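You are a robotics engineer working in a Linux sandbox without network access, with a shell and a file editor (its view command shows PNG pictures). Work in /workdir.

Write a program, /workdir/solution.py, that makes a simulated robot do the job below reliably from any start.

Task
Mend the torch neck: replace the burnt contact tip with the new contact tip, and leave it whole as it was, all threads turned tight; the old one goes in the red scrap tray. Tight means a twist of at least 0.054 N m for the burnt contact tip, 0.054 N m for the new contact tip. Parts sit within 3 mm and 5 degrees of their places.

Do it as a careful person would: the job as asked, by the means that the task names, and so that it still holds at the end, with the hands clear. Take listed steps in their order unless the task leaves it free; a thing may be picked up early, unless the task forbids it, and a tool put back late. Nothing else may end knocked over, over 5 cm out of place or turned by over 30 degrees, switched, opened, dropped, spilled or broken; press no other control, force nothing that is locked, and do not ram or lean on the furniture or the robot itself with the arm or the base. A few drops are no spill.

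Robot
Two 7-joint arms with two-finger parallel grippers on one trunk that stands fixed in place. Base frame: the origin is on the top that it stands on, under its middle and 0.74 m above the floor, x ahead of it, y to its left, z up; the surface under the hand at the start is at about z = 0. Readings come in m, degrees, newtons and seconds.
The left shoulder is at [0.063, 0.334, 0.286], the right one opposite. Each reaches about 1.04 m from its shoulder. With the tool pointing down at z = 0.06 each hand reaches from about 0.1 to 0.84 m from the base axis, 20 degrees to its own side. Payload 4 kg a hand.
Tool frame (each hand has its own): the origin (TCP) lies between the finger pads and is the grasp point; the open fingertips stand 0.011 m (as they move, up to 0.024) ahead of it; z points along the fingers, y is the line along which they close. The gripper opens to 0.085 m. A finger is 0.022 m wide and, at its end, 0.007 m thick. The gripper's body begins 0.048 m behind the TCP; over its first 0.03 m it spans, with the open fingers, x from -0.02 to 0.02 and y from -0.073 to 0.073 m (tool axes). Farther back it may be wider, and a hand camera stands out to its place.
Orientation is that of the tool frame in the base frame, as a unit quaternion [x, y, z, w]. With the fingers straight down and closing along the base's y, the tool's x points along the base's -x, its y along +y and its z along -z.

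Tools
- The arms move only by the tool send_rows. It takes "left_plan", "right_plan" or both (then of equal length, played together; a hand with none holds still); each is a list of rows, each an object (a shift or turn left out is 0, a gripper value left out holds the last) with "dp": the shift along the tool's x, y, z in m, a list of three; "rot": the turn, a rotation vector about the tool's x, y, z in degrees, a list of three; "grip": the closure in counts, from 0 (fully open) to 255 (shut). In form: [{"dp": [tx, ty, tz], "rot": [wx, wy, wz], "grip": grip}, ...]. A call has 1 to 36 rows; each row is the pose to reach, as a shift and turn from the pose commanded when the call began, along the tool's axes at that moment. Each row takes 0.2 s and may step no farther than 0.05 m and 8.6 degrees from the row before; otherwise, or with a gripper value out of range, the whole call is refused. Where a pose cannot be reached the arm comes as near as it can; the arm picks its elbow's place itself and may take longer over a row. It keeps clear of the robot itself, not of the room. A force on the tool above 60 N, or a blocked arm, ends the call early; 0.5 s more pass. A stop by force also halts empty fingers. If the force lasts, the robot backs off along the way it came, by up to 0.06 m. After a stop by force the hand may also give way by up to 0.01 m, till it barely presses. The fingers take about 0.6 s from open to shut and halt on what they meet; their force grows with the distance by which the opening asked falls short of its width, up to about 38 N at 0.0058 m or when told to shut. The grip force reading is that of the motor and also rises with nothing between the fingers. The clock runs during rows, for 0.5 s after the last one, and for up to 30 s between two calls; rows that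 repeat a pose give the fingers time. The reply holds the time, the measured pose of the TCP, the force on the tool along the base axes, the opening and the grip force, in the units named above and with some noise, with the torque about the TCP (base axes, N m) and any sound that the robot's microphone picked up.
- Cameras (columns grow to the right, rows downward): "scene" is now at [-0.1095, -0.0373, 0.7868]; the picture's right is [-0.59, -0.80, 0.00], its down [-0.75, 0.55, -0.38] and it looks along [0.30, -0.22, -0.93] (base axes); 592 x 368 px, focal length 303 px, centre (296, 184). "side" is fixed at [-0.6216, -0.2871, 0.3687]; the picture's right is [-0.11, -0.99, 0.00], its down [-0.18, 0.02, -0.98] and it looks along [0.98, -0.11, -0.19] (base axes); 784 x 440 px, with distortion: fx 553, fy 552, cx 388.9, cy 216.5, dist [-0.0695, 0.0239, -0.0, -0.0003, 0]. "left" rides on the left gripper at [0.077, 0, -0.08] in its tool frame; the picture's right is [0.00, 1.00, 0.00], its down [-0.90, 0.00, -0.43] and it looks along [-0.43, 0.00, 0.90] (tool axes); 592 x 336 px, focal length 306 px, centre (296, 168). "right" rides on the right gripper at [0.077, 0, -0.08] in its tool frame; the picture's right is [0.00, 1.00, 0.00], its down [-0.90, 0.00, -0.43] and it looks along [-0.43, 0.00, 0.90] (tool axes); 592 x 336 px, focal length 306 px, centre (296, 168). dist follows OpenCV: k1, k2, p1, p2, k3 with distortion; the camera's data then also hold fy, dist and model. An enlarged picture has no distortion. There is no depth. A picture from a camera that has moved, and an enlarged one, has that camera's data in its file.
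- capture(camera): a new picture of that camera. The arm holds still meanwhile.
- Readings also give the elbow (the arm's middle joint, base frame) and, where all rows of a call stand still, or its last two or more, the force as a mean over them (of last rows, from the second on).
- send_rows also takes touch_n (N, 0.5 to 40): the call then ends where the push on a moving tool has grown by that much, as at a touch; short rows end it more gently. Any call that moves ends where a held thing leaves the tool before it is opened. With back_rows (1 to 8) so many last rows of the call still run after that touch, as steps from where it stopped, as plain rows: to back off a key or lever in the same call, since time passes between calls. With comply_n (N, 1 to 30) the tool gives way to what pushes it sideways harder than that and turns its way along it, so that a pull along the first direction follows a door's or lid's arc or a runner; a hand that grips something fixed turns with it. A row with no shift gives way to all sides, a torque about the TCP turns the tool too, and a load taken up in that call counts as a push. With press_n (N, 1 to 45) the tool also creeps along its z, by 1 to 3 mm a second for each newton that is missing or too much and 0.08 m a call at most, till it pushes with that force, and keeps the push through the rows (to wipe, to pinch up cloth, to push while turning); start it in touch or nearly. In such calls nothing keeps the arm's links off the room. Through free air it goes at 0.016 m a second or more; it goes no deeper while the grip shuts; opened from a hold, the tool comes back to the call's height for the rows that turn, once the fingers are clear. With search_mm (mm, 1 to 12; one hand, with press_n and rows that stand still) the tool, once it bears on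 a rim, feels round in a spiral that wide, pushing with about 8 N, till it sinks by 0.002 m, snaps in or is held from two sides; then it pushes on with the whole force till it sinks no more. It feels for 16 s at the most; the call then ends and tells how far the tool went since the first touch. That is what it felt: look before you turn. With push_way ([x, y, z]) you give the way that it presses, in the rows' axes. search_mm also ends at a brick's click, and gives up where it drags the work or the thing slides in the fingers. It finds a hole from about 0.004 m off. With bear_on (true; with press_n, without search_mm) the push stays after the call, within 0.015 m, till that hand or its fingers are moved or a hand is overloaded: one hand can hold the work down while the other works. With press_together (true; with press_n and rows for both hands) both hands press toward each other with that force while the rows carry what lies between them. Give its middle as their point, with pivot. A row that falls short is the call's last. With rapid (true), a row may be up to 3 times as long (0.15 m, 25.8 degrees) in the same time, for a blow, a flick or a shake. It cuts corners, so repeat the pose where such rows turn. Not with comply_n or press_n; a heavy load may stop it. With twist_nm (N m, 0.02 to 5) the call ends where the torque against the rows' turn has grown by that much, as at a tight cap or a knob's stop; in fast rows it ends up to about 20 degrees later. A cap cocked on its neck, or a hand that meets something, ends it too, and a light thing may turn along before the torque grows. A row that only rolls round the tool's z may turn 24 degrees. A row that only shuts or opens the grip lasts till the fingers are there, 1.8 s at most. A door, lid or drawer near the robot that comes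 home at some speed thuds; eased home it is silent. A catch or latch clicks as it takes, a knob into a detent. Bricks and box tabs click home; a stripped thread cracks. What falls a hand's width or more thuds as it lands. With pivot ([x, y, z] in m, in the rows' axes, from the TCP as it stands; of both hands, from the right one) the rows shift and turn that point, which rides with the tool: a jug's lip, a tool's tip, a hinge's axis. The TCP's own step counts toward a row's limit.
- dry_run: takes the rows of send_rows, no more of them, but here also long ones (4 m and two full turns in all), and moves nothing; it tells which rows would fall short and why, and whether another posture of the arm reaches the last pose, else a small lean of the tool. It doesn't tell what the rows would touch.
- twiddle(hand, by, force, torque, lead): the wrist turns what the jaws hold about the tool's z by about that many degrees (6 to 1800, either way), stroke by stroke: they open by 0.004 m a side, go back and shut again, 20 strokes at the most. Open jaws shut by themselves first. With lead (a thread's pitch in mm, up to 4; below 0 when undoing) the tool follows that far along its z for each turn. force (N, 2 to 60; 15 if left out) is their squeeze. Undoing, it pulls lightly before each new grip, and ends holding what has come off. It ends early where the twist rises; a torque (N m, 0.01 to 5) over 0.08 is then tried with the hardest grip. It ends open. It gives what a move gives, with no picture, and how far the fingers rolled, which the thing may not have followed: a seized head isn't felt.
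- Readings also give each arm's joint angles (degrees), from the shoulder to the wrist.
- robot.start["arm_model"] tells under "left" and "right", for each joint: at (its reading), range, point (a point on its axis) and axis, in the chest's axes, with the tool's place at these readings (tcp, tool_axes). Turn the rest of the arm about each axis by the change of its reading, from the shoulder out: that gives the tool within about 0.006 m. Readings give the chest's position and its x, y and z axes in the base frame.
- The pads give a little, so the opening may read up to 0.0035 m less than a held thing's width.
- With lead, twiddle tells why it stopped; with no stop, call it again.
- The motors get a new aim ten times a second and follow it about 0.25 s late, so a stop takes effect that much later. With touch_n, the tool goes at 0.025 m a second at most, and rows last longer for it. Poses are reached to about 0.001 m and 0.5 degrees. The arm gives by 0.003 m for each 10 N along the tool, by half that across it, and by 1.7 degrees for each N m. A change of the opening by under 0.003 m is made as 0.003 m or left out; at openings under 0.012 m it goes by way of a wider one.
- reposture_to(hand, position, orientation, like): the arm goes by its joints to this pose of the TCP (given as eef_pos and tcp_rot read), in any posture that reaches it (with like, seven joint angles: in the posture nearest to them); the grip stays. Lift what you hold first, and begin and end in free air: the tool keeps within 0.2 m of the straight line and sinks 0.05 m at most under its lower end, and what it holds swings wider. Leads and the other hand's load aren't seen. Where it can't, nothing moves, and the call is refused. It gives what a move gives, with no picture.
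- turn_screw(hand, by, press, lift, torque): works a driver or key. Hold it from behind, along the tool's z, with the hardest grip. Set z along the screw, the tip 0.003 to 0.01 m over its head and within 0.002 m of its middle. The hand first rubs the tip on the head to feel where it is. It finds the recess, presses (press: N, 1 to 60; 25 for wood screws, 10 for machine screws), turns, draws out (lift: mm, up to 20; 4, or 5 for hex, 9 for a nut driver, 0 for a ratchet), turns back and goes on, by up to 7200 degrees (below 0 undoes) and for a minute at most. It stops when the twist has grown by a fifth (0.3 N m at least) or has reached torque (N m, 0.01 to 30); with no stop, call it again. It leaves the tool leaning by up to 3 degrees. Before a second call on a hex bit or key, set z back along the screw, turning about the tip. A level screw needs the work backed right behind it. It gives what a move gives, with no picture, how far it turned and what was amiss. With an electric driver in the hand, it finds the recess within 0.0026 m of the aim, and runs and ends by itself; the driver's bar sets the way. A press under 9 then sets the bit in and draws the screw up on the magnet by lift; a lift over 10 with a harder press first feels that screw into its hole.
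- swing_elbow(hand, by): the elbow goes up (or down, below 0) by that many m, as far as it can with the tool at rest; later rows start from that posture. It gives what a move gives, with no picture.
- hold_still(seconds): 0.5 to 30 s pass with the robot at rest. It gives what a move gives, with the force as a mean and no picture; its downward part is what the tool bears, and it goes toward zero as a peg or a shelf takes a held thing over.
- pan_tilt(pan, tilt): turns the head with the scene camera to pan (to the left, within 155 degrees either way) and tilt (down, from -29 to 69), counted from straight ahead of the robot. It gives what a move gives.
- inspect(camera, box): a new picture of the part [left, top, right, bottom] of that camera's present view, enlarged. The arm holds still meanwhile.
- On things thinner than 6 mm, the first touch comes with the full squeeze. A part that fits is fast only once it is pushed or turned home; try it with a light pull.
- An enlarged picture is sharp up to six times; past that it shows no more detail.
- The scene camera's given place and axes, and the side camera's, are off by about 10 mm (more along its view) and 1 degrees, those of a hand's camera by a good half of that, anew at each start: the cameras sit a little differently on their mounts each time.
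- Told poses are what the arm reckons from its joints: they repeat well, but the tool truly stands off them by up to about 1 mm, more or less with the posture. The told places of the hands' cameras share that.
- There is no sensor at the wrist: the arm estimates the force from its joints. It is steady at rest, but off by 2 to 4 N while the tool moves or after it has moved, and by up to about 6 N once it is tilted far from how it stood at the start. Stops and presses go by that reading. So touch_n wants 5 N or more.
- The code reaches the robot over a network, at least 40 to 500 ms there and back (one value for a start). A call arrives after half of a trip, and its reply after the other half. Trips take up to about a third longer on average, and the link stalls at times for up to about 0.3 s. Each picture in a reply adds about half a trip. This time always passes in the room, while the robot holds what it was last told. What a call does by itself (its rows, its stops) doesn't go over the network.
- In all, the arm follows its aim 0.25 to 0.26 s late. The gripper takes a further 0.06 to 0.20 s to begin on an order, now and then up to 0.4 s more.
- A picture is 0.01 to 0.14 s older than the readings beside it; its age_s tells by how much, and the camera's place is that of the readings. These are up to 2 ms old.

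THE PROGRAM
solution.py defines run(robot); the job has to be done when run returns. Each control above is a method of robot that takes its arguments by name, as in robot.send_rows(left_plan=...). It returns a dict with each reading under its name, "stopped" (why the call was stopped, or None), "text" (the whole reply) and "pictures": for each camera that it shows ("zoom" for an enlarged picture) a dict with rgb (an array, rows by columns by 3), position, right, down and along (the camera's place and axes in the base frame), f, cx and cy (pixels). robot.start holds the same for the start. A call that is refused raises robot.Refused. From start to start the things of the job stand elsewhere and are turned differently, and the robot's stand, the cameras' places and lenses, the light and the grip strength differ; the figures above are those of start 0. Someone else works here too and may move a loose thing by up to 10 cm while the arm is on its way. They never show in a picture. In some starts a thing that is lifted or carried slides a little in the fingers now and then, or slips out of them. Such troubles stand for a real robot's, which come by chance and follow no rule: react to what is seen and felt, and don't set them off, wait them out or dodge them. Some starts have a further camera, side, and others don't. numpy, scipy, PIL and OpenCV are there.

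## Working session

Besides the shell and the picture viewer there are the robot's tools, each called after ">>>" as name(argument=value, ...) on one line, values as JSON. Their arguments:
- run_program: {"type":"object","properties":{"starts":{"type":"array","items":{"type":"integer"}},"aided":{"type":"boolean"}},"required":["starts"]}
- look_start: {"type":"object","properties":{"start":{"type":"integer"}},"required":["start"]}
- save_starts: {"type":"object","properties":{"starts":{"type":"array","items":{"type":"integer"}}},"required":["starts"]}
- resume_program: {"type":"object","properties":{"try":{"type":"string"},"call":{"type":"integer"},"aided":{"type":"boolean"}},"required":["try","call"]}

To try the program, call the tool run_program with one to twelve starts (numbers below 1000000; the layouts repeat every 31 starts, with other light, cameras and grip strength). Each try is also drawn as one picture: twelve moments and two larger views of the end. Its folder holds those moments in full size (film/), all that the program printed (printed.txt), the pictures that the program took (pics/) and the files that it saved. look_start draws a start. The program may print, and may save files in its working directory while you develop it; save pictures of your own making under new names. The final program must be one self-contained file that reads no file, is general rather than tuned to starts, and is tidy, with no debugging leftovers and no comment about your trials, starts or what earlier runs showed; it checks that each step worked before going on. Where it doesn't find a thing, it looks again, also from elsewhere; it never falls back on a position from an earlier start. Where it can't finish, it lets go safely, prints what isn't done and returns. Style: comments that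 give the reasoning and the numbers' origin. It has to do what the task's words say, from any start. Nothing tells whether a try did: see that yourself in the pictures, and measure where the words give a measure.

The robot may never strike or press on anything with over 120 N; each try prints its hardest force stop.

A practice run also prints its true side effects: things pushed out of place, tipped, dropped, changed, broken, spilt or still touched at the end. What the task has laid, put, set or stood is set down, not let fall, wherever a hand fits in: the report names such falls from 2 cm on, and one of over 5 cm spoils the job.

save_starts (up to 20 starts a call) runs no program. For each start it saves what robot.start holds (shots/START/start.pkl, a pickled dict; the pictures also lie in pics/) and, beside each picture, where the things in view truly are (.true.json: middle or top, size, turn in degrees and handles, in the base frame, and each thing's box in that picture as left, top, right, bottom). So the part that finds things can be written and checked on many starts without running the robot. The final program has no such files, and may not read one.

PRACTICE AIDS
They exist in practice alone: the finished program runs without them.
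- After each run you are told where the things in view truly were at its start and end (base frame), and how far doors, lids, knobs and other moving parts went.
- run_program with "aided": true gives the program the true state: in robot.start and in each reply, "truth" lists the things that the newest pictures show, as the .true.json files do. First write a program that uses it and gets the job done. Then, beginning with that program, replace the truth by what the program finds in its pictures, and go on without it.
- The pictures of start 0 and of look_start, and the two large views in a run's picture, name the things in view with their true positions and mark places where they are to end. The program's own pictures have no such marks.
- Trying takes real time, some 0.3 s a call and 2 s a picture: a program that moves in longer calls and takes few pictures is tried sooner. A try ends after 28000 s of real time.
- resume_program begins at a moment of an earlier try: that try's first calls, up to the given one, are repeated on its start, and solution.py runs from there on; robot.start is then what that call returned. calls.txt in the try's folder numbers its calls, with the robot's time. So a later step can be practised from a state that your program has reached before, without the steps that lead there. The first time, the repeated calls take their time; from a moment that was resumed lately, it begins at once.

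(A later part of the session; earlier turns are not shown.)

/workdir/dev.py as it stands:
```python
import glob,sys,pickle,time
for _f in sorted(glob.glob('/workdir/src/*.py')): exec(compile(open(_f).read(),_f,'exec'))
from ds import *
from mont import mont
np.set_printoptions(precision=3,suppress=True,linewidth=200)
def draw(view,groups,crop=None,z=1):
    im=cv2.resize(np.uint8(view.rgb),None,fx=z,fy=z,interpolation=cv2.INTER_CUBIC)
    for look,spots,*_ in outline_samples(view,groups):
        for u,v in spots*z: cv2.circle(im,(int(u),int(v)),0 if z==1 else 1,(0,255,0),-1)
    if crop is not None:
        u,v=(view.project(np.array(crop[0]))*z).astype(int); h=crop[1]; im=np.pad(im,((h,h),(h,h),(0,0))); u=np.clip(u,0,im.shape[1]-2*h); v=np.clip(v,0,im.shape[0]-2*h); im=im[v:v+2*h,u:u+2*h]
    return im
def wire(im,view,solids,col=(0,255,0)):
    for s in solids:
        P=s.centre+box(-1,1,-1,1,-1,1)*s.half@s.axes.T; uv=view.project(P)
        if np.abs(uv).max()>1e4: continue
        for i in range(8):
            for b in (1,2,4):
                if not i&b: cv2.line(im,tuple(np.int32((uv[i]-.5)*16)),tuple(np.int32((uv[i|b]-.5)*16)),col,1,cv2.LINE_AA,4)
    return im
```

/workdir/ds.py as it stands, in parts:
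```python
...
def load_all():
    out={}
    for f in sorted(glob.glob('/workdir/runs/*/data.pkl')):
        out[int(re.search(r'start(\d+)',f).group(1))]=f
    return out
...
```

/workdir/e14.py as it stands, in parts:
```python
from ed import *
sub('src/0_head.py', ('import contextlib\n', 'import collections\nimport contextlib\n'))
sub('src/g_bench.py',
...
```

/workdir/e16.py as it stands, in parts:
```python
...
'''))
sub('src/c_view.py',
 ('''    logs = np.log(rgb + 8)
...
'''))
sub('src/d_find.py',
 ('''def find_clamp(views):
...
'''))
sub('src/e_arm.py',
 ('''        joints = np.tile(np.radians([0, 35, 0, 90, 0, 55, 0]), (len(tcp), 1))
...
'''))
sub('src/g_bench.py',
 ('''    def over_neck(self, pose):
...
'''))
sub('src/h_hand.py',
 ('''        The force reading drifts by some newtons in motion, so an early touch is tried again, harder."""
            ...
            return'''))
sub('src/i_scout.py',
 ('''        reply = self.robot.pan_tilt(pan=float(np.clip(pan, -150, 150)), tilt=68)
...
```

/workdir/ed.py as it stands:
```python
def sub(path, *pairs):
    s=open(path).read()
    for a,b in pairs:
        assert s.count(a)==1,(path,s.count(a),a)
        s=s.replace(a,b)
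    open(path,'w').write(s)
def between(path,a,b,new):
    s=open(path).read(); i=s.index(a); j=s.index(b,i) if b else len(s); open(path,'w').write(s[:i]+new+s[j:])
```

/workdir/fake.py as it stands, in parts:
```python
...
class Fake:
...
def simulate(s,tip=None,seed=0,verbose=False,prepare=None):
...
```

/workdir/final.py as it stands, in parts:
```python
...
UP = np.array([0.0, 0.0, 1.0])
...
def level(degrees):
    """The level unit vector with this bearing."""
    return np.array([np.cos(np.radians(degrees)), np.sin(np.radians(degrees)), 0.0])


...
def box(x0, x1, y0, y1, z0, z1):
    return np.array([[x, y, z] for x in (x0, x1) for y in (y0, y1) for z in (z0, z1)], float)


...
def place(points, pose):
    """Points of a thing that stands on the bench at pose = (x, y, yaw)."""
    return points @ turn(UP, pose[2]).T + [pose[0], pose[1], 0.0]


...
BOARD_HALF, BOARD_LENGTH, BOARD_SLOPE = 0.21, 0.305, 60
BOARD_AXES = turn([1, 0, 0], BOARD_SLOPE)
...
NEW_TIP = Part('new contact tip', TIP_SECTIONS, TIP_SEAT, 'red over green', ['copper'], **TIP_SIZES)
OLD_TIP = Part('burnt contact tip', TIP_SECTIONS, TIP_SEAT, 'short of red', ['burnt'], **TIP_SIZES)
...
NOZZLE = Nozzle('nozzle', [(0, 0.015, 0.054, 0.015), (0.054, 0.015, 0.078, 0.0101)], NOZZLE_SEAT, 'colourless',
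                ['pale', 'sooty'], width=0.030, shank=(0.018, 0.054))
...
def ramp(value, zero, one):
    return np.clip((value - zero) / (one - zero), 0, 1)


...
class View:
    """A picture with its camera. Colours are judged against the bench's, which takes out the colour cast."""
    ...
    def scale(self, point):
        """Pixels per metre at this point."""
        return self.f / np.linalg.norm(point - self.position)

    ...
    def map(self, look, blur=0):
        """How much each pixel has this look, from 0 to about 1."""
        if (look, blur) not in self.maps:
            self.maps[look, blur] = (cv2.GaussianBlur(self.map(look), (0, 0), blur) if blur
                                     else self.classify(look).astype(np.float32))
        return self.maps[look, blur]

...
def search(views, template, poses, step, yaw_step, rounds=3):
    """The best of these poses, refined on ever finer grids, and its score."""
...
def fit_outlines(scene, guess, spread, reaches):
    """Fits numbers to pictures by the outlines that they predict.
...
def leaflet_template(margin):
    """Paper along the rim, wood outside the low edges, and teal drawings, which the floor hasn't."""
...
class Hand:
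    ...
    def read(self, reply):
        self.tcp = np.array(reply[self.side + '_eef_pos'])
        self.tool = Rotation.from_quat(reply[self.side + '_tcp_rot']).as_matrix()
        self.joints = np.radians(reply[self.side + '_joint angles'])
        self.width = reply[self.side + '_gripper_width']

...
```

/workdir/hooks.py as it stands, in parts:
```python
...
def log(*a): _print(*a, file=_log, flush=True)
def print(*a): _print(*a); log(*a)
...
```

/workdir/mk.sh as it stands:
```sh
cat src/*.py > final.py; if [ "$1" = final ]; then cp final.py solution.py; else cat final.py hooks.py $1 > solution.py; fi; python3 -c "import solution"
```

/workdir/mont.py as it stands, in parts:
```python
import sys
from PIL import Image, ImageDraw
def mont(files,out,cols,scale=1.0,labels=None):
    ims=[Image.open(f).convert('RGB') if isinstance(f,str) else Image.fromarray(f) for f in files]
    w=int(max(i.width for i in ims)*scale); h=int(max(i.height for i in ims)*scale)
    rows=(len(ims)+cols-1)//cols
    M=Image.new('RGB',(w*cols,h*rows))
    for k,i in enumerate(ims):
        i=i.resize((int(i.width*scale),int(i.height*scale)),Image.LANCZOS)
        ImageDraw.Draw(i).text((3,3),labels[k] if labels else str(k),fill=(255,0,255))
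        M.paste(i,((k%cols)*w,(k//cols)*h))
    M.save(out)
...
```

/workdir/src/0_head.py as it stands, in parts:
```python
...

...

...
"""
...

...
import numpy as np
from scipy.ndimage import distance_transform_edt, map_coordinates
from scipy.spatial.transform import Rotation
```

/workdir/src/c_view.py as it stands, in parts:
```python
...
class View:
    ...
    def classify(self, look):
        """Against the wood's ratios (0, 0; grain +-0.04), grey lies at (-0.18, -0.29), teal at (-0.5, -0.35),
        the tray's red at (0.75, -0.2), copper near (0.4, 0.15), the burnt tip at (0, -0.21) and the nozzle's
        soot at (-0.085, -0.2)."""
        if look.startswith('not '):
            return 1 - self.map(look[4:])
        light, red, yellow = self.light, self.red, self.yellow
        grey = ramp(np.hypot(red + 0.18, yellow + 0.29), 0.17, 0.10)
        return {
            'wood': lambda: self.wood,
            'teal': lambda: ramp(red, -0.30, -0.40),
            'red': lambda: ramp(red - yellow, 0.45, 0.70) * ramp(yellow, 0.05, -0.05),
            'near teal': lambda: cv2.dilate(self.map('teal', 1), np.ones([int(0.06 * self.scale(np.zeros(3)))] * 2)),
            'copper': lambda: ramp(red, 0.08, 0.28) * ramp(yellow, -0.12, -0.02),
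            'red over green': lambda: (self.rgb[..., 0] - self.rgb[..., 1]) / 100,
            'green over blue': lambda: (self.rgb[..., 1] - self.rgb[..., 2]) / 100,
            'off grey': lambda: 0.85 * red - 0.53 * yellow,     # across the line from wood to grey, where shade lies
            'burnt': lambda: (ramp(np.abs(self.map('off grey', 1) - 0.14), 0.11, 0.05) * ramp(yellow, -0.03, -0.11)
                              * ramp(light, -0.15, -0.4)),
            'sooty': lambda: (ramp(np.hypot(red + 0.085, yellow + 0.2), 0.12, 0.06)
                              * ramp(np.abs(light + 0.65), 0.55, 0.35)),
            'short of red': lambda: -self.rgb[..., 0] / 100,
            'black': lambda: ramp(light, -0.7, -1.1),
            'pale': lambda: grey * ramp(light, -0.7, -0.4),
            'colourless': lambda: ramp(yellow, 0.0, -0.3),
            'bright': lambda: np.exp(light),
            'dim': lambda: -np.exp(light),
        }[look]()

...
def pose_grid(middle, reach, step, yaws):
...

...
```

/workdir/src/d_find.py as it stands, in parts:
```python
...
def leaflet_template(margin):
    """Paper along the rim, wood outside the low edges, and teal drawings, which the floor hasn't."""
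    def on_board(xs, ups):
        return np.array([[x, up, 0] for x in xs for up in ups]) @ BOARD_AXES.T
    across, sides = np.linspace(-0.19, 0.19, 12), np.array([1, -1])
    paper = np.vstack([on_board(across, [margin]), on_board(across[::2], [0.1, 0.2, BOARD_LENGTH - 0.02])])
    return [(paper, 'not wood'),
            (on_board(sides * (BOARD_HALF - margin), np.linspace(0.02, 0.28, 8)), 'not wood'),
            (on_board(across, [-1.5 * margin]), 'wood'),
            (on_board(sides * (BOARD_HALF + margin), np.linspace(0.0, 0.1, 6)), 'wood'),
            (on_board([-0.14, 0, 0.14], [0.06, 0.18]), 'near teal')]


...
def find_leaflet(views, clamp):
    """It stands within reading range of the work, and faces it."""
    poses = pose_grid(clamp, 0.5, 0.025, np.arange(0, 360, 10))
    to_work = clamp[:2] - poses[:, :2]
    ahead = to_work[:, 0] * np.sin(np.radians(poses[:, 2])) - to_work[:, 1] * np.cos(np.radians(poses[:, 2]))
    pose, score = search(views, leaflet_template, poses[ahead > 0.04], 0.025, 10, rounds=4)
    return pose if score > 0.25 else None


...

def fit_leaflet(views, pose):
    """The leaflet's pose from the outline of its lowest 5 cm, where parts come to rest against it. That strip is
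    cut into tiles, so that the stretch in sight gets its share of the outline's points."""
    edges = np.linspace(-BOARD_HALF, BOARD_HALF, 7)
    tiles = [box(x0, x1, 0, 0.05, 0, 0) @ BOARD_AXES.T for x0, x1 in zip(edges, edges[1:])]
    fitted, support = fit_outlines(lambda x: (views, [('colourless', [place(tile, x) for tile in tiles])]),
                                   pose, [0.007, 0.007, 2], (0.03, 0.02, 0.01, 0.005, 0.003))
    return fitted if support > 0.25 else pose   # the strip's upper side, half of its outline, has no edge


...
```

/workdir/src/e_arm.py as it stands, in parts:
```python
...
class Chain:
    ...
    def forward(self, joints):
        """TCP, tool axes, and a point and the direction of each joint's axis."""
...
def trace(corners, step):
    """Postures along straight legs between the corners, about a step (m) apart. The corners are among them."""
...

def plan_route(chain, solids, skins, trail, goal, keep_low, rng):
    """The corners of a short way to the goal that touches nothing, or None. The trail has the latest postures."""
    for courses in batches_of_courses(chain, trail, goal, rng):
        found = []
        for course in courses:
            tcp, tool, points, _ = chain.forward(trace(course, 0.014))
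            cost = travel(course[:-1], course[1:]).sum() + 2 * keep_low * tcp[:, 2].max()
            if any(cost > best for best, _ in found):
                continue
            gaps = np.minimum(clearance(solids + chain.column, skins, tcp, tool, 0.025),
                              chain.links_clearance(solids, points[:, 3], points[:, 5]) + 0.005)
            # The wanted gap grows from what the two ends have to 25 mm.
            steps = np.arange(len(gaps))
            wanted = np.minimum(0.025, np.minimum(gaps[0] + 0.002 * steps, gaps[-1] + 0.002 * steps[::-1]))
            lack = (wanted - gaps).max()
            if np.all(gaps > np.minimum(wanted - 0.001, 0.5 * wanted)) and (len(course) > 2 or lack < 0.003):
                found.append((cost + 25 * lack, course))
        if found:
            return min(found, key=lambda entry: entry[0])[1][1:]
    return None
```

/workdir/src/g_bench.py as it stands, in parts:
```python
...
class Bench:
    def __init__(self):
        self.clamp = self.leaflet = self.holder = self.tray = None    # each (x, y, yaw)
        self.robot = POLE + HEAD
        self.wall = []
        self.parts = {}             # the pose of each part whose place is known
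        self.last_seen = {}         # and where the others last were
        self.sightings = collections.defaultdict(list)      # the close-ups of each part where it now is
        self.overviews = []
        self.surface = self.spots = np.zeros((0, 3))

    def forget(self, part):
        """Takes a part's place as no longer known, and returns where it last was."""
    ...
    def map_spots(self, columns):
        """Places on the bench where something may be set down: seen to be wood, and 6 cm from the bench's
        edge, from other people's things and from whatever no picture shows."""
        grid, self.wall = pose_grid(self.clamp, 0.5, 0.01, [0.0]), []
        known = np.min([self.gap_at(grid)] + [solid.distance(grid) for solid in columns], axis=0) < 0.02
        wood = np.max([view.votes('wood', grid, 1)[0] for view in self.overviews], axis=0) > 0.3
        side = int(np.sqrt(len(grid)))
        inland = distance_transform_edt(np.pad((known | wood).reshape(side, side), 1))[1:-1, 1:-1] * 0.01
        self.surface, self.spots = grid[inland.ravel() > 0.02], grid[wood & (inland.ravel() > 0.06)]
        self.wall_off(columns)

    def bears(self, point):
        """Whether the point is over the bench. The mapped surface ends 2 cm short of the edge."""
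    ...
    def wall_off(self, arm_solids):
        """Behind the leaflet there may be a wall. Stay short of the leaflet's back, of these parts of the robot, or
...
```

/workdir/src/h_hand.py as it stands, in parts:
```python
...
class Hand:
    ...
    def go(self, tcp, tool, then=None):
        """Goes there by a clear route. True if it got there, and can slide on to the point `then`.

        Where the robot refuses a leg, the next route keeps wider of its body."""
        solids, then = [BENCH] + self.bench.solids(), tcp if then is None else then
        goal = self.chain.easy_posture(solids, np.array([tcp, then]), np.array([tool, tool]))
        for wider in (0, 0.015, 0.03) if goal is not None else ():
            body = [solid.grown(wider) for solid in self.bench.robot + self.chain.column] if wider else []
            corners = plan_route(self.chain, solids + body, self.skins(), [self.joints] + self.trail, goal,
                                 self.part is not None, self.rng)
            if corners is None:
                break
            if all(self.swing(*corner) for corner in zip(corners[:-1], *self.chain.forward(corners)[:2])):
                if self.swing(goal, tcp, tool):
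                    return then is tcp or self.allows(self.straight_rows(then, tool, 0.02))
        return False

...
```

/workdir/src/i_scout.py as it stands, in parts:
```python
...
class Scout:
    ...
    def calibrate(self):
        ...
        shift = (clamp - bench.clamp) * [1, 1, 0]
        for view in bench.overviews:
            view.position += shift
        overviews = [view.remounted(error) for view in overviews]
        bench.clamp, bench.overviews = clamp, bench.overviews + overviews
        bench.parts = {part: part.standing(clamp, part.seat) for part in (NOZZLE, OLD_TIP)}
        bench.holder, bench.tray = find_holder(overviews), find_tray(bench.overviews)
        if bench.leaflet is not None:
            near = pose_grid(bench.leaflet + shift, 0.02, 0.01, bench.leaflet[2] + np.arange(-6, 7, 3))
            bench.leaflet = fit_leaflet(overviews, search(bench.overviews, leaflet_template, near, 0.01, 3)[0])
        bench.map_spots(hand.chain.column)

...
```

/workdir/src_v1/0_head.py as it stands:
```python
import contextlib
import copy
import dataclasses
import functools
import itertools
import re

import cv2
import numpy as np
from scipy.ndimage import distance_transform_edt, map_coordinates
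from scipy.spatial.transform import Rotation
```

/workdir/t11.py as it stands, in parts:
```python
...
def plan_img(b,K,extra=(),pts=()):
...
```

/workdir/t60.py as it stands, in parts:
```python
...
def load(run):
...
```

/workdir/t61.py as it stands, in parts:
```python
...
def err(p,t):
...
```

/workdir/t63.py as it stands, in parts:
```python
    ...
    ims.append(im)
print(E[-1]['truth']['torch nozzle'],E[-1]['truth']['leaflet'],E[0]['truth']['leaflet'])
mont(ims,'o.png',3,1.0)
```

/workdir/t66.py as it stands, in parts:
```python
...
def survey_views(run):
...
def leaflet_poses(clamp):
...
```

```bash
cd /workdir && cat > t69.py <<'EOF'
from t66 import *
R=sorted(pickle.load(open('leaf.pkl','rb')),key=lambda r:r[3])
_cl=View.classify
def classify(self,look):
    k=lambda m:np.ones([int(m*self.scale(np.zeros(3)))]*2,np.uint8)
    if look=='printed':
        return ramp(cv2.morphologyEx(self.light,cv2.MORPH_BLACKHAT,k(.06)),.3,.6)*(1-self.wood) if 0 else cv2.dilate(ramp(cv2.morphologyEx(self.light,cv2.MORPH_BLACKHAT,k(.06)),.3,.6),k(.06))
    if look=='paper':   # pale once the ink is closed over, with ink near
        closed=cv2.morphologyEx(self.light,cv2.MORPH_CLOSE,k(.06))
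        return cv2.dilate(ramp(closed-self.light,.3,.6)*ramp(closed,-.1,.15),k(.06))*(1-self.wood)
    if look=='inked':
        return cv2.dilate(ramp(self.light,-.2,-.5)*(1-self.wood),k(.06))*cv2.dilate(self.map('pale',1),k(.06))*(1-self.wood)
    return _cl(self,look)
View.classify=classify
def on_board(xs, ups): return np.array([[x, up, 0] for x in xs for up in ups]) @ BOARD_AXES.T
def variant(look,xs=(-.14,0,.14),ups=(.06,.18),keep=False):
    return lambda m: leaflet_template(m)[:4+keep]+[(on_board(xs,ups),look)]
VAR={'teal':leaflet_template,'printed':variant('printed'),'paper':variant('paper'),'inked':variant('inked'),'paper9':variant('paper',(-.14,-.07,0,.07,.14),(.06,.17,.27)),'both':variant('paper',keep=True)}
def two(r):
    run,clamp,pose,score=r; V,_=survey_views(run); V=V[:3]; P=leaflet_poses(clamp)
    near=(np.linalg.norm(P[:,:2]-pose[:2],axis=1)<.12)&(np.abs((P[:,2]-pose[2]+180)%360-180)<25); out=[]
    for T in VAR.values():
        p0,s0=search(V,T,P[near],.025,10,rounds=0); q0,f0=search(V,T,P[~near],.025,10,rounds=0)
        p,s=search(V,T,p0[None],.025,10,rounds=2); out.append([s0,f0,s0-f0,s,np.linalg.norm(p[:2]-pose[:2])])
    return out
if __name__=='__main__':
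    with Pool(2) as P: A=np.array(P.map(two,R))
    for k,n in enumerate(VAR): print(n,'min',A[:,k].min(0),'med',np.median(A[:,k],0),'max',A[:,k].max(0))
EOF
export OMP_NUM_THREADS=1 OPENBLAS_NUM_THREADS=1; time python3 t69.py
```

```text
teal min [0.376 0.266 0.07  0.318 0.   ] med [0.509 0.316 0.196 0.463 0.003] max [0.715 0.384 0.402 0.575 0.011]
printed min [0.646 0.427 0.113 0.576 0.   ] med [0.724 0.523 0.22  0.67  0.005] max [0.922 0.608 0.343 0.778 0.036]
paper min [0.604 0.354 0.152 0.558 0.   ] med [0.712 0.431 0.286 0.655 0.005] max [0.903 0.592 0.398 0.77  0.03 ]
inked min [0.513 0.307 0.04  0.446 0.   ] med [0.614 0.445 0.179 0.58  0.007] max [0.732 0.519 0.333 0.671 0.036]
paper9 min [0.59  0.38  0.111 0.518 0.   ] med [0.698 0.444 0.264 0.642 0.003] max [0.889 0.595 0.381 0.744 0.03 ]
both min [0.435 0.237 0.167 0.39  0.   ] med [0.57  0.278 0.285 0.53  0.003] max [0.747 0.408 0.392 0.619 0.022]
real	1m32.990s
user	2m47.887s
sys	0m12.370s
```

```bash
cd /workdir && python3 - <<'EOF'
from ed import sub
sub('src/c_view.py',('''        grey = ramp(np.hypot(red + 0.18, yellow + 0.29), 0.17, 0.10)
''','''        grey = ramp(np.hypot(red + 0.18, yellow + 0.29), 0.17, 0.10)
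        patch = np.ones([int(0.06 * self.scale(np.zeros(3)))] * 2)      # wider than the leaflet's drawings
'''),('''            'near teal': lambda: cv2.dilate(self.map('teal', 1), np.ones([int(0.06 * self.scale(np.zeros(3)))] * 2)),
''','''            'ground': lambda: cv2.morphologyEx(light, cv2.MORPH_CLOSE, patch),
            'ink': lambda: ramp(self.map('ground') - light, 0.3, 0.6) * ramp(self.map('ground'), -0.1, 0.15),
            'printed': lambda: cv2.dilate(self.map('ink'), patch) * (1 - self.wood),
'''))
sub('src/d_find.py',('''and teal drawings, which the floor hasn't."""''','''and print, which the floor hasn't."""'''),("'near teal')]","'printed')]"),
('''0.025, 10, rounds=4)
    return pose if score > 0.25 else None''','''0.025, 10, rounds=2)
    return pose if score > 0.4 else None'''))
EOF
cat > t70.py <<'EOF'
import t60,t66
from t66 import *
from t61 import err
def one(run):
    S,clamp=survey_views(run); V,true,est=t60.load(run); L=int(run.split('start')[1])%31
    real=np.array(eval(re.search(r"'clamp', array\((\[[^]]*\])",open(run+'/log.txt').read()).group(1))); shift=(real-clamp)*[1,1,0]
    p=t66.find_leaflet(S[:3],clamp)+shift
    for v in S: v.position+=shift
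    near = pose_grid(p, 0.02, 0.01, p[2] + np.arange(-6, 7, 3)); q=search(S+V[:3], leaflet_template, near, 0.01, 3)[0]
    if L in(24,27): true=t66.fit_leaflet(V[:3],q)-.0025*level(q[2]+90)
    return run,[err(x,true) for x in (p,t66.fit_leaflet(V[:3],p),q,t66.fit_leaflet(V[:3],q))]
if __name__=='__main__':
    with Pool(2) as P: O=P.map(one,[r for r in sorted(glob.glob('runs/07*_*')) if r!='runs/074_start247'])
    A=np.abs(np.array([o[1] for o in O])-[2.5,2.5,0]); print(len(A)); print('mean',A.mean(0).round(1).tolist()); print('max',A.max(0).tolist())
    for o in sorted(O,key=lambda o:-np.abs(o[1][1]-[2.5,2.5,0]).max())[:8]: print(*o)
EOF
sed -i 's/^def fit_leaflet/def fit_leaflet_old/' t61.py
export OMP_NUM_THREADS=1 OPENBLAS_NUM_THREADS=1; time python3 t70.py
```

```text
47
mean [[10.3, 12.5, 8.1], [1.2, 1.9, 3.6], [9.4, 11.3, 5.1], [1.2, 1.9, 2.7]]
max [[33.5, 27.5, 33.0], [4.5, 5.5, 26.0], [35.5, 24.5, 35.0], [4.5, 5.5, 26.0]]
runs/071_start253 [array([-15, -19, -33]), array([  4,   1, -26]), array([  2,   1, -35]), array([  4,   1, -26])]
runs/070_start237 [array([-30, -19, -26]), array([  2,   6, -16]), array([-32, -16, -12]), array([ 2,  6, -5])]
runs/072_start237 [array([-15, -22, -29]), array([  2,   6, -16]), array([-33, -15, -12]), array([ 2,  7, -5])]
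runs/070_start241 [array([-11,  -1,   9]), array([3, 2, 9]), array([-3, -9,  0]), array([2, 2, 0])]
runs/071_start248 [array([-15, -11, -11]), array([ 4,  6, -7]), array([  4, -11, -11]), array([ 4,  6, -7])]
runs/070_start242 [array([-3, -3, -1]), array([ 2,  8, -6]), array([ 3, -6, -5]), array([ 2,  7, -6])]
runs/071_start252 [array([-9, -9,  1]), array([ 1,  3, -6]), array([ -3, -17,  -3]), array([ 1,  3, -6])]
runs/074_start241 [array([-11,  -1,   6]), array([2, 3, 6]), array([-4, -7,  0]), array([2, 2, 0])]
real	0m37.047s
user	1m8.964s
sys	0m3.060s
```

```bash
cd /workdir && cat > t71.py <<'EOF'
import t60,t66
from t66 import *
from t61 import err
def fitl(views,pose,up,back,endup):
    edges = np.linspace(-BOARD_HALF, BOARD_HALF, 7)
    tiles = [np.vstack([box(x0, x1, 0, up*(endup if i in(0,5) else 1), 0, 0) @ BOARD_AXES.T,box(x0,x1,0,back*(endup if i in(0,5) else 1),0,0)]) for i,(x0, x1) in enumerate(zip(edges, edges[1:]))]
    return fit_outlines(lambda x: (views, [('colourless', [place(tile, x) for tile in tiles])]),pose,[.007,.007,2],(.03,.02,.01,.005,.003))
OPT=[(.05,0,1),(.05,.05,1),(.1,.1,1),(.15,.15,1),(.05,.05,3)]
def one(run):
    S,clamp=survey_views(run); V,true,est=t60.load(run); L=int(run.split('start')[1])%31
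    real=np.array(eval(re.search(r"'clamp', array\((\[[^]]*\])",open(run+'/log.txt').read()).group(1))); shift=(real-clamp)*[1,1,0]
    p=t66.find_leaflet(S[:3],clamp)+shift; E={e['n']:e for e in pickle.load(open(run+'/views.pkl','rb'))}; R=[]
    for o in OPT:
        q,s=fitl(V[:3],p,*o); first=np.r_[np.abs(err(q,true)-[2.5,2.5,0]),s]; later=[]
        for v in V[3:14]:
            T=E[v.n]['truth']['leaflet']; t=np.array([*(np.array(T['centre'])-.0965*level(T['yaw']+90))[:2],T['yaw']])
            r,s=fitl([v],q,*o); q=r if s>.25 else q; later.append(np.abs(err(q,t)-[2.5,2.5,0]))
        R.append((first,later))
    return R
if __name__=='__main__':
    with Pool(2) as P: O=P.map(one,[r for r in sorted(glob.glob('runs/07*_*')) if r!='runs/074_start247' and int(r.split('start')[1])%31 not in(24,27)])
    for k,o in enumerate(OPT):
        F=np.array([r[k][0] for r in O]); Lt=np.vstack([r[k][1] for r in O]); print(o,'first mean',F.mean(0).round(2),'max',F.max(0)[:3],'minsup',F[:,3].min().round(2),'later',Lt.mean(0).round(1),Lt.max(0),(Lt>8).sum(0),len(Lt))
EOF
export OMP_NUM_THREADS=1 OPENBLAS_NUM_THREADS=1; time python3 t71.py
```

```text
(0.05, 0, 1) first mean [1.29 2.01 3.56 0.53] max [ 4.5  5.5 26. ] minsup 0.33 later [2.1 2.  3. ] [21.5  8.5 24. ] [ 9  1 17] 400
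(0.05, 0.05, 1) first mean [1.31 1.99 4.07 0.54] max [ 4.5  5.5 33. ] minsup 0.4 later [2.1 1.9 4.3] [21.5  6.5 37. ] [ 8  0 38] 400
(0.1, 0.1, 1) first mean [2.78 3.24 2.74 0.57] max [42.5 39.5 32. ] minsup 0.1 later [3.2 2.8 3.1] [42.5 39.5 32. ] [23 14 16] 400
(0.15, 0.15, 1) first mean [1.31 1.97 2.98 0.73] max [ 4.5  4.5 31. ] minsup 0.32 later [2.2 1.9 3.2] [19.5 15.5 34. ] [ 7  2 16] 400
(0.05, 0.05, 3) first mean [1.31 2.01 2.91 0.52] max [ 4.5  4.5 32. ] minsup 0.3 later [2.1 2.  3.2] [23.5 17.5 35. ] [ 8  1 12] 400
real	1m5.172s
user	2m1.713s
sys	0m1.736s
```

```bash
cd /workdir && cat > t72.py <<'EOF'
import t60,t66
from t66 import *
from t61 import err
def fitl(views,pose,spread,reaches):
    edges = np.linspace(-BOARD_HALF, BOARD_HALF, 7)
    tiles = [box(x0, x1, 0, .05, 0, 0) @ BOARD_AXES.T for x0, x1 in zip(edges, edges[1:])]
    return fit_outlines(lambda x: (views, [('colourless', [place(tile, x) for tile in tiles])]),pose,spread,reaches)
OPT=[([.007,.007,2],(.03,.02,.01,.005,.003)),([.007,.007,2],(.05,.03,.02,.01,.005,.003)),([.01,.01,2],(.05,.04,.02,.01,.005,.003)),([.015,.015,2],(.05,.04,.02,.01,.005,.003))]
def one(run):
    V,true,est=t60.load(run); rng=np.random.default_rng(1); E={e['n']:e for e in pickle.load(open(run+'/views.pkl','rb'))}; R=[]
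    starts=[true+a*level(true[2]+90)+b*level(true[2])+c*UP for a,b,c in ((-.035,.01,2),(-.03,-.02,-3),(.025,.02,3),(-.045,0,0))]
    for o in OPT:
        first=[]; later=[]
        for p in starts:
            q,s=fitl(V[:3],p,*o); first.append(np.abs(err(q if s>.25 else p,true)-[2.5,2.5,0]))
        q=true
        for v in V[3:14]:
            T=E[v.n]['truth']['leaflet']; t=np.array([*(np.array(T['centre'])-.0965*level(T['yaw']+90))[:2],T['yaw']])
            r,s=fitl([v],q,*o); q=r if s>.25 else q; later.append(np.abs(err(q,t)-[2.5,2.5,0]))
        R.append((first,later))
    return R
if __name__=='__main__':
    with Pool(2) as P: O=P.map(one,[r for r in sorted(glob.glob('runs/07*_*')) if r!='runs/074_start247' and int(r.split('start')[1])%31 not in(24,27)])
    for k,o in enumerate(OPT):
        F=np.array([r[k][0] for r in O]); Lt=np.vstack([r[k][1] for r in O]); print(o,'first bad',(F[...,:2].max(-1)>9).sum(0),F[...,2].mean().round(1),'later',Lt.mean(0).round(1),Lt.max(0),(Lt>8).sum(0),len(Lt))
EOF
export OMP_NUM_THREADS=1 OPENBLAS_NUM_THREADS=1; time python3 t72.py
```

```text
([0.007, 0.007, 2], (0.03, 0.02, 0.01, 0.005, 0.003)) first bad [30  8  5 43] 7.1 later [2.2 2.  1.9] [21.5  8.5 10. ] [9 1 6] 400
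([0.007, 0.007, 2], (0.05, 0.03, 0.02, 0.01, 0.005, 0.003)) first bad [ 3  6  6 19] 5.9 later [2.2 2.  1.9] [21.5  8.5 10. ] [9 1 6] 400
([0.01, 0.01, 2], (0.05, 0.04, 0.02, 0.01, 0.005, 0.003)) first bad [ 2  2  2 12] 3.9 later [2.2 2.  2. ] [21.5  8.5 11. ] [ 9  1 14] 400
([0.015, 0.015, 2], (0.05, 0.04, 0.02, 0.01, 0.005, 0.003)) first bad [2 2 2 9] 3.9 later [2.2 2.  2. ] [21.5  8.5 11. ] [ 8  1 15] 400
real	1m26.779s
user	2m37.649s
sys	0m1.259s
```

```bash
cd /workdir && python3 - <<'EOF'
from ed import sub
sub('src/d_find.py',('pose, [0.007, 0.007, 2], (0.03, 0.02, 0.01, 0.005, 0.003))','pose, [0.015, 0.015, 2], (0.05, 0.04, 0.02, 0.01, 0.005, 0.003))'))
sub('src/i_scout.py',('''            near = pose_grid(bench.leaflet + shift, 0.02, 0.01, bench.leaflet[2] + np.arange(-6, 7, 3))
            bench.leaflet = fit_leaflet(overviews, search(bench.overviews, leaflet_template, near, 0.01, 3)[0])
''','''            bench.leaflet = fit_leaflet(overviews, bench.leaflet + shift)
'''))
sub('src/0_head.py',('from scipy.spatial.transform','from scipy.spatial import KDTree\nfrom scipy.spatial.transform'))
sub('src/g_bench.py',('''        self.surface = self.spots = np.zeros((0, 3))
''','''        self.surface = self.spots = np.zeros((0, 3))
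        self.interior = None        # the bench but for a rim of 9 cm, which is about how far a dropped tip bounces
'''),('''        self.wall_off(columns)

''','''        self.interior = KDTree(grid[inland.ravel() > 0.09, :2])
        self.wall_off(columns)

    def hazard(self, tcps):
        """What it costs to carry a part along these points, in metres of travel: it should stay low and over the
        bench. A few steps out at the edge weigh as much as the longest detour."""
        return 2 * tcps[:, 2].max() + 2 * self.interior.query(tcps[:, :2])[0].sum()

'''))
sub('src/e_arm.py',('trail, goal, keep_low, rng):','trail, goal, hazard, rng):'),
('''The trail has the latest postures."""
    for courses''','''

    The trail has the latest postures. `hazard`, if given, prices the TCP's path on top of its length."""
    for courses'''),('or None. \n','or None.\n'),
('+ 2 * keep_low * tcp[:, 2].max()','+ (hazard(tcp) if hazard else 0)'))
sub('src/h_hand.py',('self.part is not None, self.rng)','self.bench.hazard if self.part else None, self.rng)'))
EOF
cat > t73.py <<'EOF'
from fake import *
import fake
from multiprocessing import Pool
STAT=[]
_r=Fake.reposture_to
def rep(s,hand,position,orientation,like):
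    h=s.job.hand
    if h.part:
        T=s.K.forward(trace(np.array([s.q,np.radians(like)]),.014))[0]; STAT.append(np.c_[h.bench.interior.query(T[:,:2])[0],T[:,2]])
    return _r(s,hand,position,orientation,like)
Fake.reposture_to=rep
K0=float(sys.argv[1])
Bench.hazard=lambda self,t:2*t[:,2].max()+K0*self.interior.query(t[:,:2])[0].sum()
def one(s):
    STAT.clear(); o=io.StringIO()
    with cl_.redirect_stdout(o): simulate(s)
    return s%31,o.getvalue()[:40].split('[')[0],np.vstack(STAT)
if __name__=='__main__':
    S=[s for s in sorted(load_all(),key=lambda s:s%31) if sys.argv[2]=='all' or (get(s)['truth']['torch nozzle']['yaw']>0)==(sys.argv[2]=='B')]
    with Pool(2) as P: R=P.map(one,S,1)
    for L,t,A in R: print(t,len(A),'max out',A[:,0].max().round(3),(A[:,0]>.05).sum(),'z',A[:,1].mean().round(3))
    A=np.vstack([r[2] for r in R]); print(len(A),[(x,int((A[:,0]>x).sum())) for x in(.0,.03,.05,.07,.09)],A[:,1].mean())
EOF
export OMP_NUM_THREADS=1 OPENBLAS_NUM_THREADS=1; time python3 t73.py 0 B; time python3 t73.py 2 B
```

```text
1 OK  9s gofail 0 legs 40 71s  206 max out 0.092 28 z 0.151
4 OK  9s gofail 0 legs 41 64s  194 max out 0.139 69 z 0.128
6 OK  10s gofail 0 legs 38 73s  205 max out 0.059 15 z 0.129
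10 OK  15s gofail 0 legs 35 68s  157 max out 0.038 0 z 0.145
11 OK  5s gofail 0 legs 32 33s  159 max out 0.092 6 z 0.148
12 OK  14s gofail 0 legs 49 63s  157 max out 0.039 0 z 0.135
18 OK  12s gofail 0 legs 37 68s  203 max out 0.097 32 z 0.143
22 OK  17s gofail 0 legs 45 80s  154 max out 0.035 0 z 0.142
24 OK  13s gofail 0 legs 43 71s  156 max out 0.066 22 z 0.136
25 OK  14s gofail 0 legs 47 70s  183 max out 0.056 8 z 0.152
27 OK  13s gofail 0 legs 41 59s  167 max out 0.086 44 z 0.144
28 OK  6s gofail 0 legs 39 53s  143 max out 0.008 0 z 0.148
30 OK  8s gofail 0 legs 44 77s  205 max out 0.066 9 z 0.15
2289 [(0.0, 2289), (0.03, 485), (0.05, 233), (0.07, 107), (0.09, 52)] 0.14239520408029327
1 OK  8s gofail 0 legs 40 71s  209 max out 0.092 19 z 0.148
4 OK  9s gofail 0 legs 41 64s  203 max out 0.069 12 z 0.137
6 OK  10s gofail 0 legs 38 75s  237 max out 0.056 3 z 0.144
10 OK  15s gofail 0 legs 35 68s  160 max out 0.035 0 z 0.151
11 OK  5s gofail 0 legs 32 32s  154 max out 0.092 6 z 0.149
12 OK  13s gofail 0 legs 49 63s  171 max out 0.039 0 z 0.139
18 OK  12s gofail 0 legs 37 68s  196 max out 0.097 32 z 0.137
22 OK  15s gofail 0 legs 45 80s  168 max out 0.035 0 z 0.146
24 OK  12s gofail 0 legs 43 71s  154 max out 0.066 7 z 0.134
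25 OK  13s gofail 0 legs 47 70s  177 max out 0.056 4 z 0.144
27 OK  12s gofail 0 legs 41 58s  168 max out 0.086 42 z 0.145
28 OK  7s gofail 0 legs 39 53s  143 max out 0.008 0 z 0.148
30 OK  8s gofail 0 legs 44 76s  204 max out 0.066 7 z 0.152
2344 [(0.0, 2344), (0.03, 253), (0.05, 132), (0.07, 46), (0.09, 9)] 0.1441456499173449
real	1m16.426s
user	2m23.610s
sys	0m3.843s

real	1m12.303s
user	2m16.663s
sys	0m3.676s
```

```bash
cd /workdir && cat > t74.py <<'EOF'
from fake import *
from multiprocessing import Pool
STAT=[]
_r=Fake.reposture_to
def rep(s,hand,position,orientation,like):
    h=s.job.hand
    if h.part: STAT.append((h.part,s.K.forward(trace(np.array([s.q,np.radians(like)]),.014))[0],h.bench,s.K))
    return _r(s,hand,position,orientation,like)
Fake.reposture_to=rep
def one(s):
    STAT.clear(); o=io.StringIO()
    with cl_.redirect_stdout(o): simulate(s)
    b,K=STAT[0][2:]; im=plan_img(b,K); px=lambda P:(int((P[0]+.35)/.003),im.shape[0]-1-int((P[1]+.6)/.003))
    for p in b.interior.data: cv2.circle(im,px(p),0,(255,255,0),-1)
    for part,T,_,_ in STAT:
        for a,e in zip(T,T[1:]): cv2.line(im,px(a),px(e),{NOZZLE:(0,255,255),NEW_TIP:(255,0,0),OLD_TIP:(0,255,0)}[part],1)
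    return im[:260,60:260]
if __name__=='__main__':
    S=[s for s in sorted(load_all(),key=lambda s:s%31) if s%31 in (1,11,18,27,4,24)]
    with Pool(2) as P: R=P.map(one,S,1)
    mont(R,'o.png',6,1.5,[str(s%31) for s in S])
EOF
export OMP_NUM_THREADS=1 OPENBLAS_NUM_THREADS=1; time python3 t74.py
```

```text
real	0m36.922s
user	1m2.751s
sys	0m2.722s
```

View /workdir/o.png

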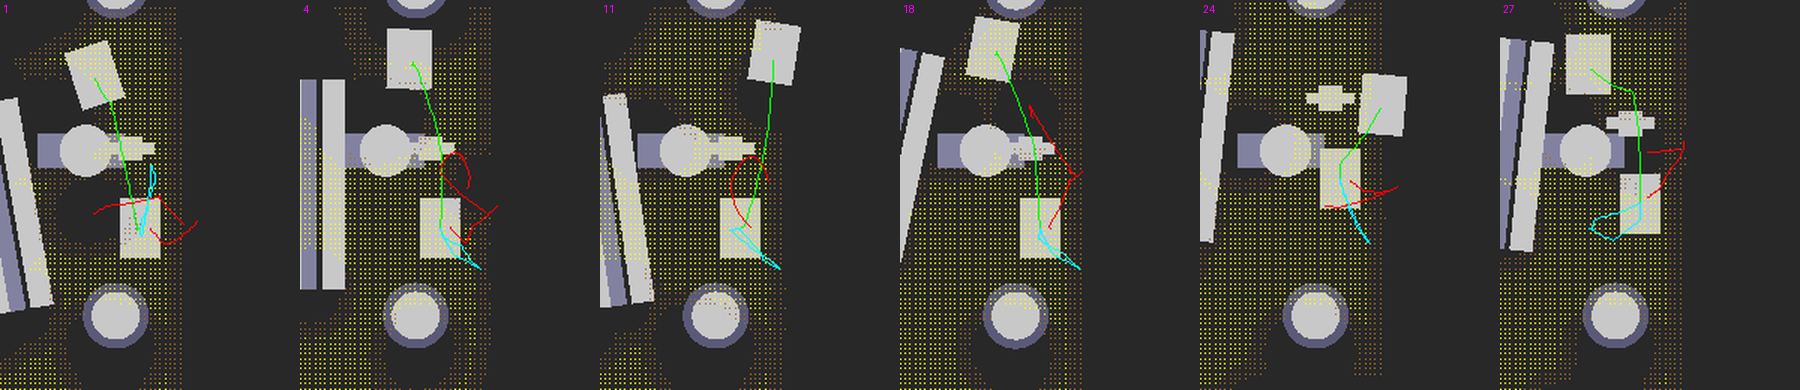

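```bash
cd /workdir && python3 - <<'EOF'
from ed import sub
sub('src/0_head.py',('import distance_transform_edt,','import binary_fill_holes, distance_transform_edt,'))
sub('src/g_bench.py',('''        side = int(np.sqrt(len(grid)))
        inland = distance_transform_edt(np.pad((known | wood).reshape(side, side), 1))[1:-1, 1:-1] * 0.01
        self.surface, self.spots = grid[inland.ravel() > 0.02], grid[wood & (inland.ravel() > 0.06)]
        self.interior = KDTree(grid[inland.ravel() > 0.09, :2])
''','''        mapped = (known | wood).reshape(int(np.sqrt(len(grid))), -1)
        inland, from_edge = (distance_transform_edt(np.pad(area, 1))[1:-1, 1:-1].ravel() * 0.01
                             for area in (mapped, binary_fill_holes(mapped)))
        self.surface, self.spots = grid[inland > 0.02], grid[wood & (inland > 0.06)]
        self.interior = KDTree(grid[from_edge > 0.09, :2])
'''))
EOF
export OMP_NUM_THREADS=1 OPENBLAS_NUM_THREADS=1; time python3 t73.py 2 all
```

```text
0 OK  15s gofail 0 legs 42 75s  301 max out 0.007 0 z 0.189
1 OK  9s gofail 0 legs 40 71s  209 max out 0.066 4 z 0.148
2 OK  16s gofail 0 legs 47 110s  238 max out 0.007 0 z 0.143
3 OK  17s gofail 0 legs 49 107s  294 max out 0.013 0 z 0.209
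4 OK  9s gofail 0 legs 41 64s  198 max out 0.043 0 z 0.129
5 OK  16s gofail 0 legs 45 85s  299 max out 0.025 0 z 0.17
6 OK  10s gofail 0 legs 38 75s  237 max out 0.056 3 z 0.144
7 OK  16s gofail 0 legs 43 73s  254 max out 0.007 0 z 0.158
8 OK  17s gofail 0 legs 44 90s  303 max out 0.024 0 z 0.199
9 OK  13s gofail 0 legs 42 83s  282 max out 0.019 0 z 0.2
10 OK  15s gofail 0 legs 35 68s  160 max out 0.035 0 z 0.151
11 OK  5s gofail 0 legs 32 32s  157 max out 0.03 0 z 0.152
12 OK  14s gofail 0 legs 49 63s  171 max out 0.039 0 z 0.139
13 OK  13s gofail 0 legs 42 61s  235 max out 0.069 13 z 0.176
14 OK  45s gofail 5 legs 57 112s  497 max out 0.054 7 z 0.212
15 OK  22s gofail 0 legs 46 76s  535 max out 0.097 23 z 0.238
16 OK  20s gofail 2 legs 42 90s  234 max out 0.021 0 z 0.164
17 OK  16s gofail 0 legs 41 63s  293 max out 0.026 0 z 0.187
18 OK  11s gofail 0 legs 37 68s  203 max out 0.035 0 z 0.142
19 OK  15s gofail 1 legs 42 80s  313 max out 0.02 0 z 0.193
20 OK  14s gofail 0 legs 44 60s  202 max out 0.011 0 z 0.182
21 OK  14s gofail 0 legs 43 79s  203 max out 0.015 0 z 0.171
22 OK  16s gofail 0 legs 45 80s  168 max out 0.035 0 z 0.146
23 OK  13s gofail 0 legs 42 62s  222 max out 0.007 0 z 0.184
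24 OK  13s gofail 0 legs 43 71s  154 max out 0.066 7 z 0.134
25 OK  13s gofail 0 legs 47 70s  181 max out 0.056 4 z 0.147
27 OK  11s gofail 0 legs 41 59s  174 max out 0.039 0 z 0.147
28 OK  6s gofail 0 legs 39 53s  143 max out 0.008 0 z 0.148
29 OK  14s gofail 0 legs 51 72s  242 max out 0.024 0 z 0.151
30 OK  8s gofail 0 legs 44 76s  204 max out 0.066 7 z 0.152
7306 [(0.0, 7306), (0.03, 217), (0.05, 68), (0.07, 14), (0.09, 4)] 0.1748750217251527
real	3m40.762s
user	7m11.626s
sys	0m4.653s
```

```bash
cd /workdir && sh mk.sh final && awk 'length>120{print FILENAME": "FNR}' solution.py; wc -l solution.py; python3 -m pyflakes solution.py 2>&1 | head; grep -n -i "trial\|earlier run\|debug\|TODO\|open(\|truth\|near teal" solution.py; diff -r src_bak72 src
```

```text
2172 solution.py
python3.13: No module named pyflakes
diff -r src_bak72/0_head.py src/0_head.py
19c19,20
< from scipy.ndimage import distance_transform_edt, map_coordinates
---
> from scipy.ndimage import binary_fill_holes, distance_transform_edt, map_coordinates
> from scipy.spatial import KDTree
diff -r src_bak72/c_view.py src/c_view.py
107a108
>         patch = np.ones([int(0.06 * self.scale(np.zeros(3)))] * 2)      # wider than the leaflet's drawings
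112c113,115
<             'near teal': lambda: cv2.dilate(self.map('teal', 1), np.ones([int(0.06 * self.scale(np.zeros(3)))] * 2)),
---
>             'ground': lambda: cv2.morphologyEx(light, cv2.MORPH_CLOSE, patch),
>             'ink': lambda: ramp(self.map('ground') - light, 0.3, 0.6) * ramp(self.map('ground'), -0.1, 0.15),
>             'printed': lambda: cv2.dilate(self.map('ink'), patch) * (1 - self.wood),
diff -r src_bak72/d_find.py src/d_find.py
37c37
<     """Paper along the rim, wood outside the low edges, and teal drawings, which the floor hasn't."""
---
>     """Paper along the rim, wood outside the low edges, and print, which the floor hasn't."""
46c46
<             (on_board([-0.14, 0, 0.14], [0.06, 0.18]), 'near teal')]
---
>             (on_board([-0.14, 0, 0.14], [0.06, 0.18]), 'printed')]
104,105c104,105
<     pose, score = search(views, leaflet_template, poses[ahead > 0.04], 0.025, 10, rounds=4)
<     return pose if score > 0.25 else None
---
>     pose, score = search(views, leaflet_template, poses[ahead > 0.04], 0.025, 10, rounds=2)
>     return pose if score > 0.4 else None
131a132,141
> 
> 
> def fit_leaflet(views, pose):
>     """The leaflet's pose from the outline of its lowest 5 cm, where parts come to rest against it. That strip is
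>     cut into tiles, so that the stretch in sight gets its share of the outline's points."""
>     edges = np.linspace(-BOARD_HALF, BOARD_HALF, 7)
>     tiles = [box(x0, x1, 0, 0.05, 0, 0) @ BOARD_AXES.T for x0, x1 in zip(edges, edges[1:])]
>     fitted, support = fit_outlines(lambda x: (views, [('colourless', [place(tile, x) for tile in tiles])]),
>                                    pose, [0.015, 0.015, 2], (0.05, 0.04, 0.02, 0.01, 0.005, 0.003))
>     return fitted if support > 0.25 else pose   # the strip's upper side, half of its outline, has no edge
diff -r src_bak72/e_arm.py src/e_arm.py
160,161c160,163
< def plan_route(chain, solids, skins, trail, goal, keep_low, rng):
<     """The corners of a short way to the goal that touches nothing, or None. The trail has the latest postures."""
---
> def plan_route(chain, solids, skins, trail, goal, hazard, rng):
>     """The corners of a short way to the goal that touches nothing, or None.
> 
>     The trail has the latest postures. `hazard`, if given, prices the TCP's path on top of its length."""
166c168
<             cost = travel(course[:-1], course[1:]).sum() + 2 * keep_low * tcp[:, 2].max()
---
>             cost = travel(course[:-1], course[1:]).sum() + (hazard(tcp) if hazard else 0)
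diff -r src_bak72/g_bench.py src/g_bench.py
14a15
>         self.interior = None        # the bench but for a rim of 9 cm, which is about how far a dropped tip bounces
76,78c77,81
<         side = int(np.sqrt(len(grid)))
<         inland = distance_transform_edt(np.pad((known | wood).reshape(side, side), 1))[1:-1, 1:-1] * 0.01
<         self.surface, self.spots = grid[inland.ravel() > 0.02], grid[wood & (inland.ravel() > 0.06)]
---
>         mapped = (known | wood).reshape(int(np.sqrt(len(grid))), -1)
>         inland, from_edge = (distance_transform_edt(np.pad(area, 1))[1:-1, 1:-1].ravel() * 0.01
>                              for area in (mapped, binary_fill_holes(mapped)))
>         self.surface, self.spots = grid[inland > 0.02], grid[wood & (inland > 0.06)]
>         self.interior = KDTree(grid[from_edge > 0.09, :2])
79a83,87
> 
>     def hazard(self, tcps):
>         """What it costs to carry a part along these points, in metres of travel: it should stay low and over the
>         bench. A few steps out at the edge weigh as much as the longest detour."""
>         return 2 * tcps[:, 2].max() + 2 * self.interior.query(tcps[:, :2])[0].sum()
diff -r src_bak72/h_hand.py src/h_hand.py
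169c169
<                                  self.part is not None, self.rng)
---
>                                  self.bench.hazard if self.part else None, self.rng)
diff -r src_bak72/i_scout.py src/i_scout.py
105,106c105
<             near = pose_grid(bench.leaflet + shift, 0.02, 0.01, bench.leaflet[2] + np.arange(-6, 7, 3))
<             bench.leaflet = search(bench.overviews, leaflet_template, near, 0.01, 3)[0]
---
>             bench.leaflet = fit_leaflet(overviews, bench.leaflet + shift)
131a131,132
>             if bench.leaflet is not None:   # it is so light that a part that falls against it shifts it
>                 bench.leaflet = fit_leaflet([overview], bench.leaflet)
```

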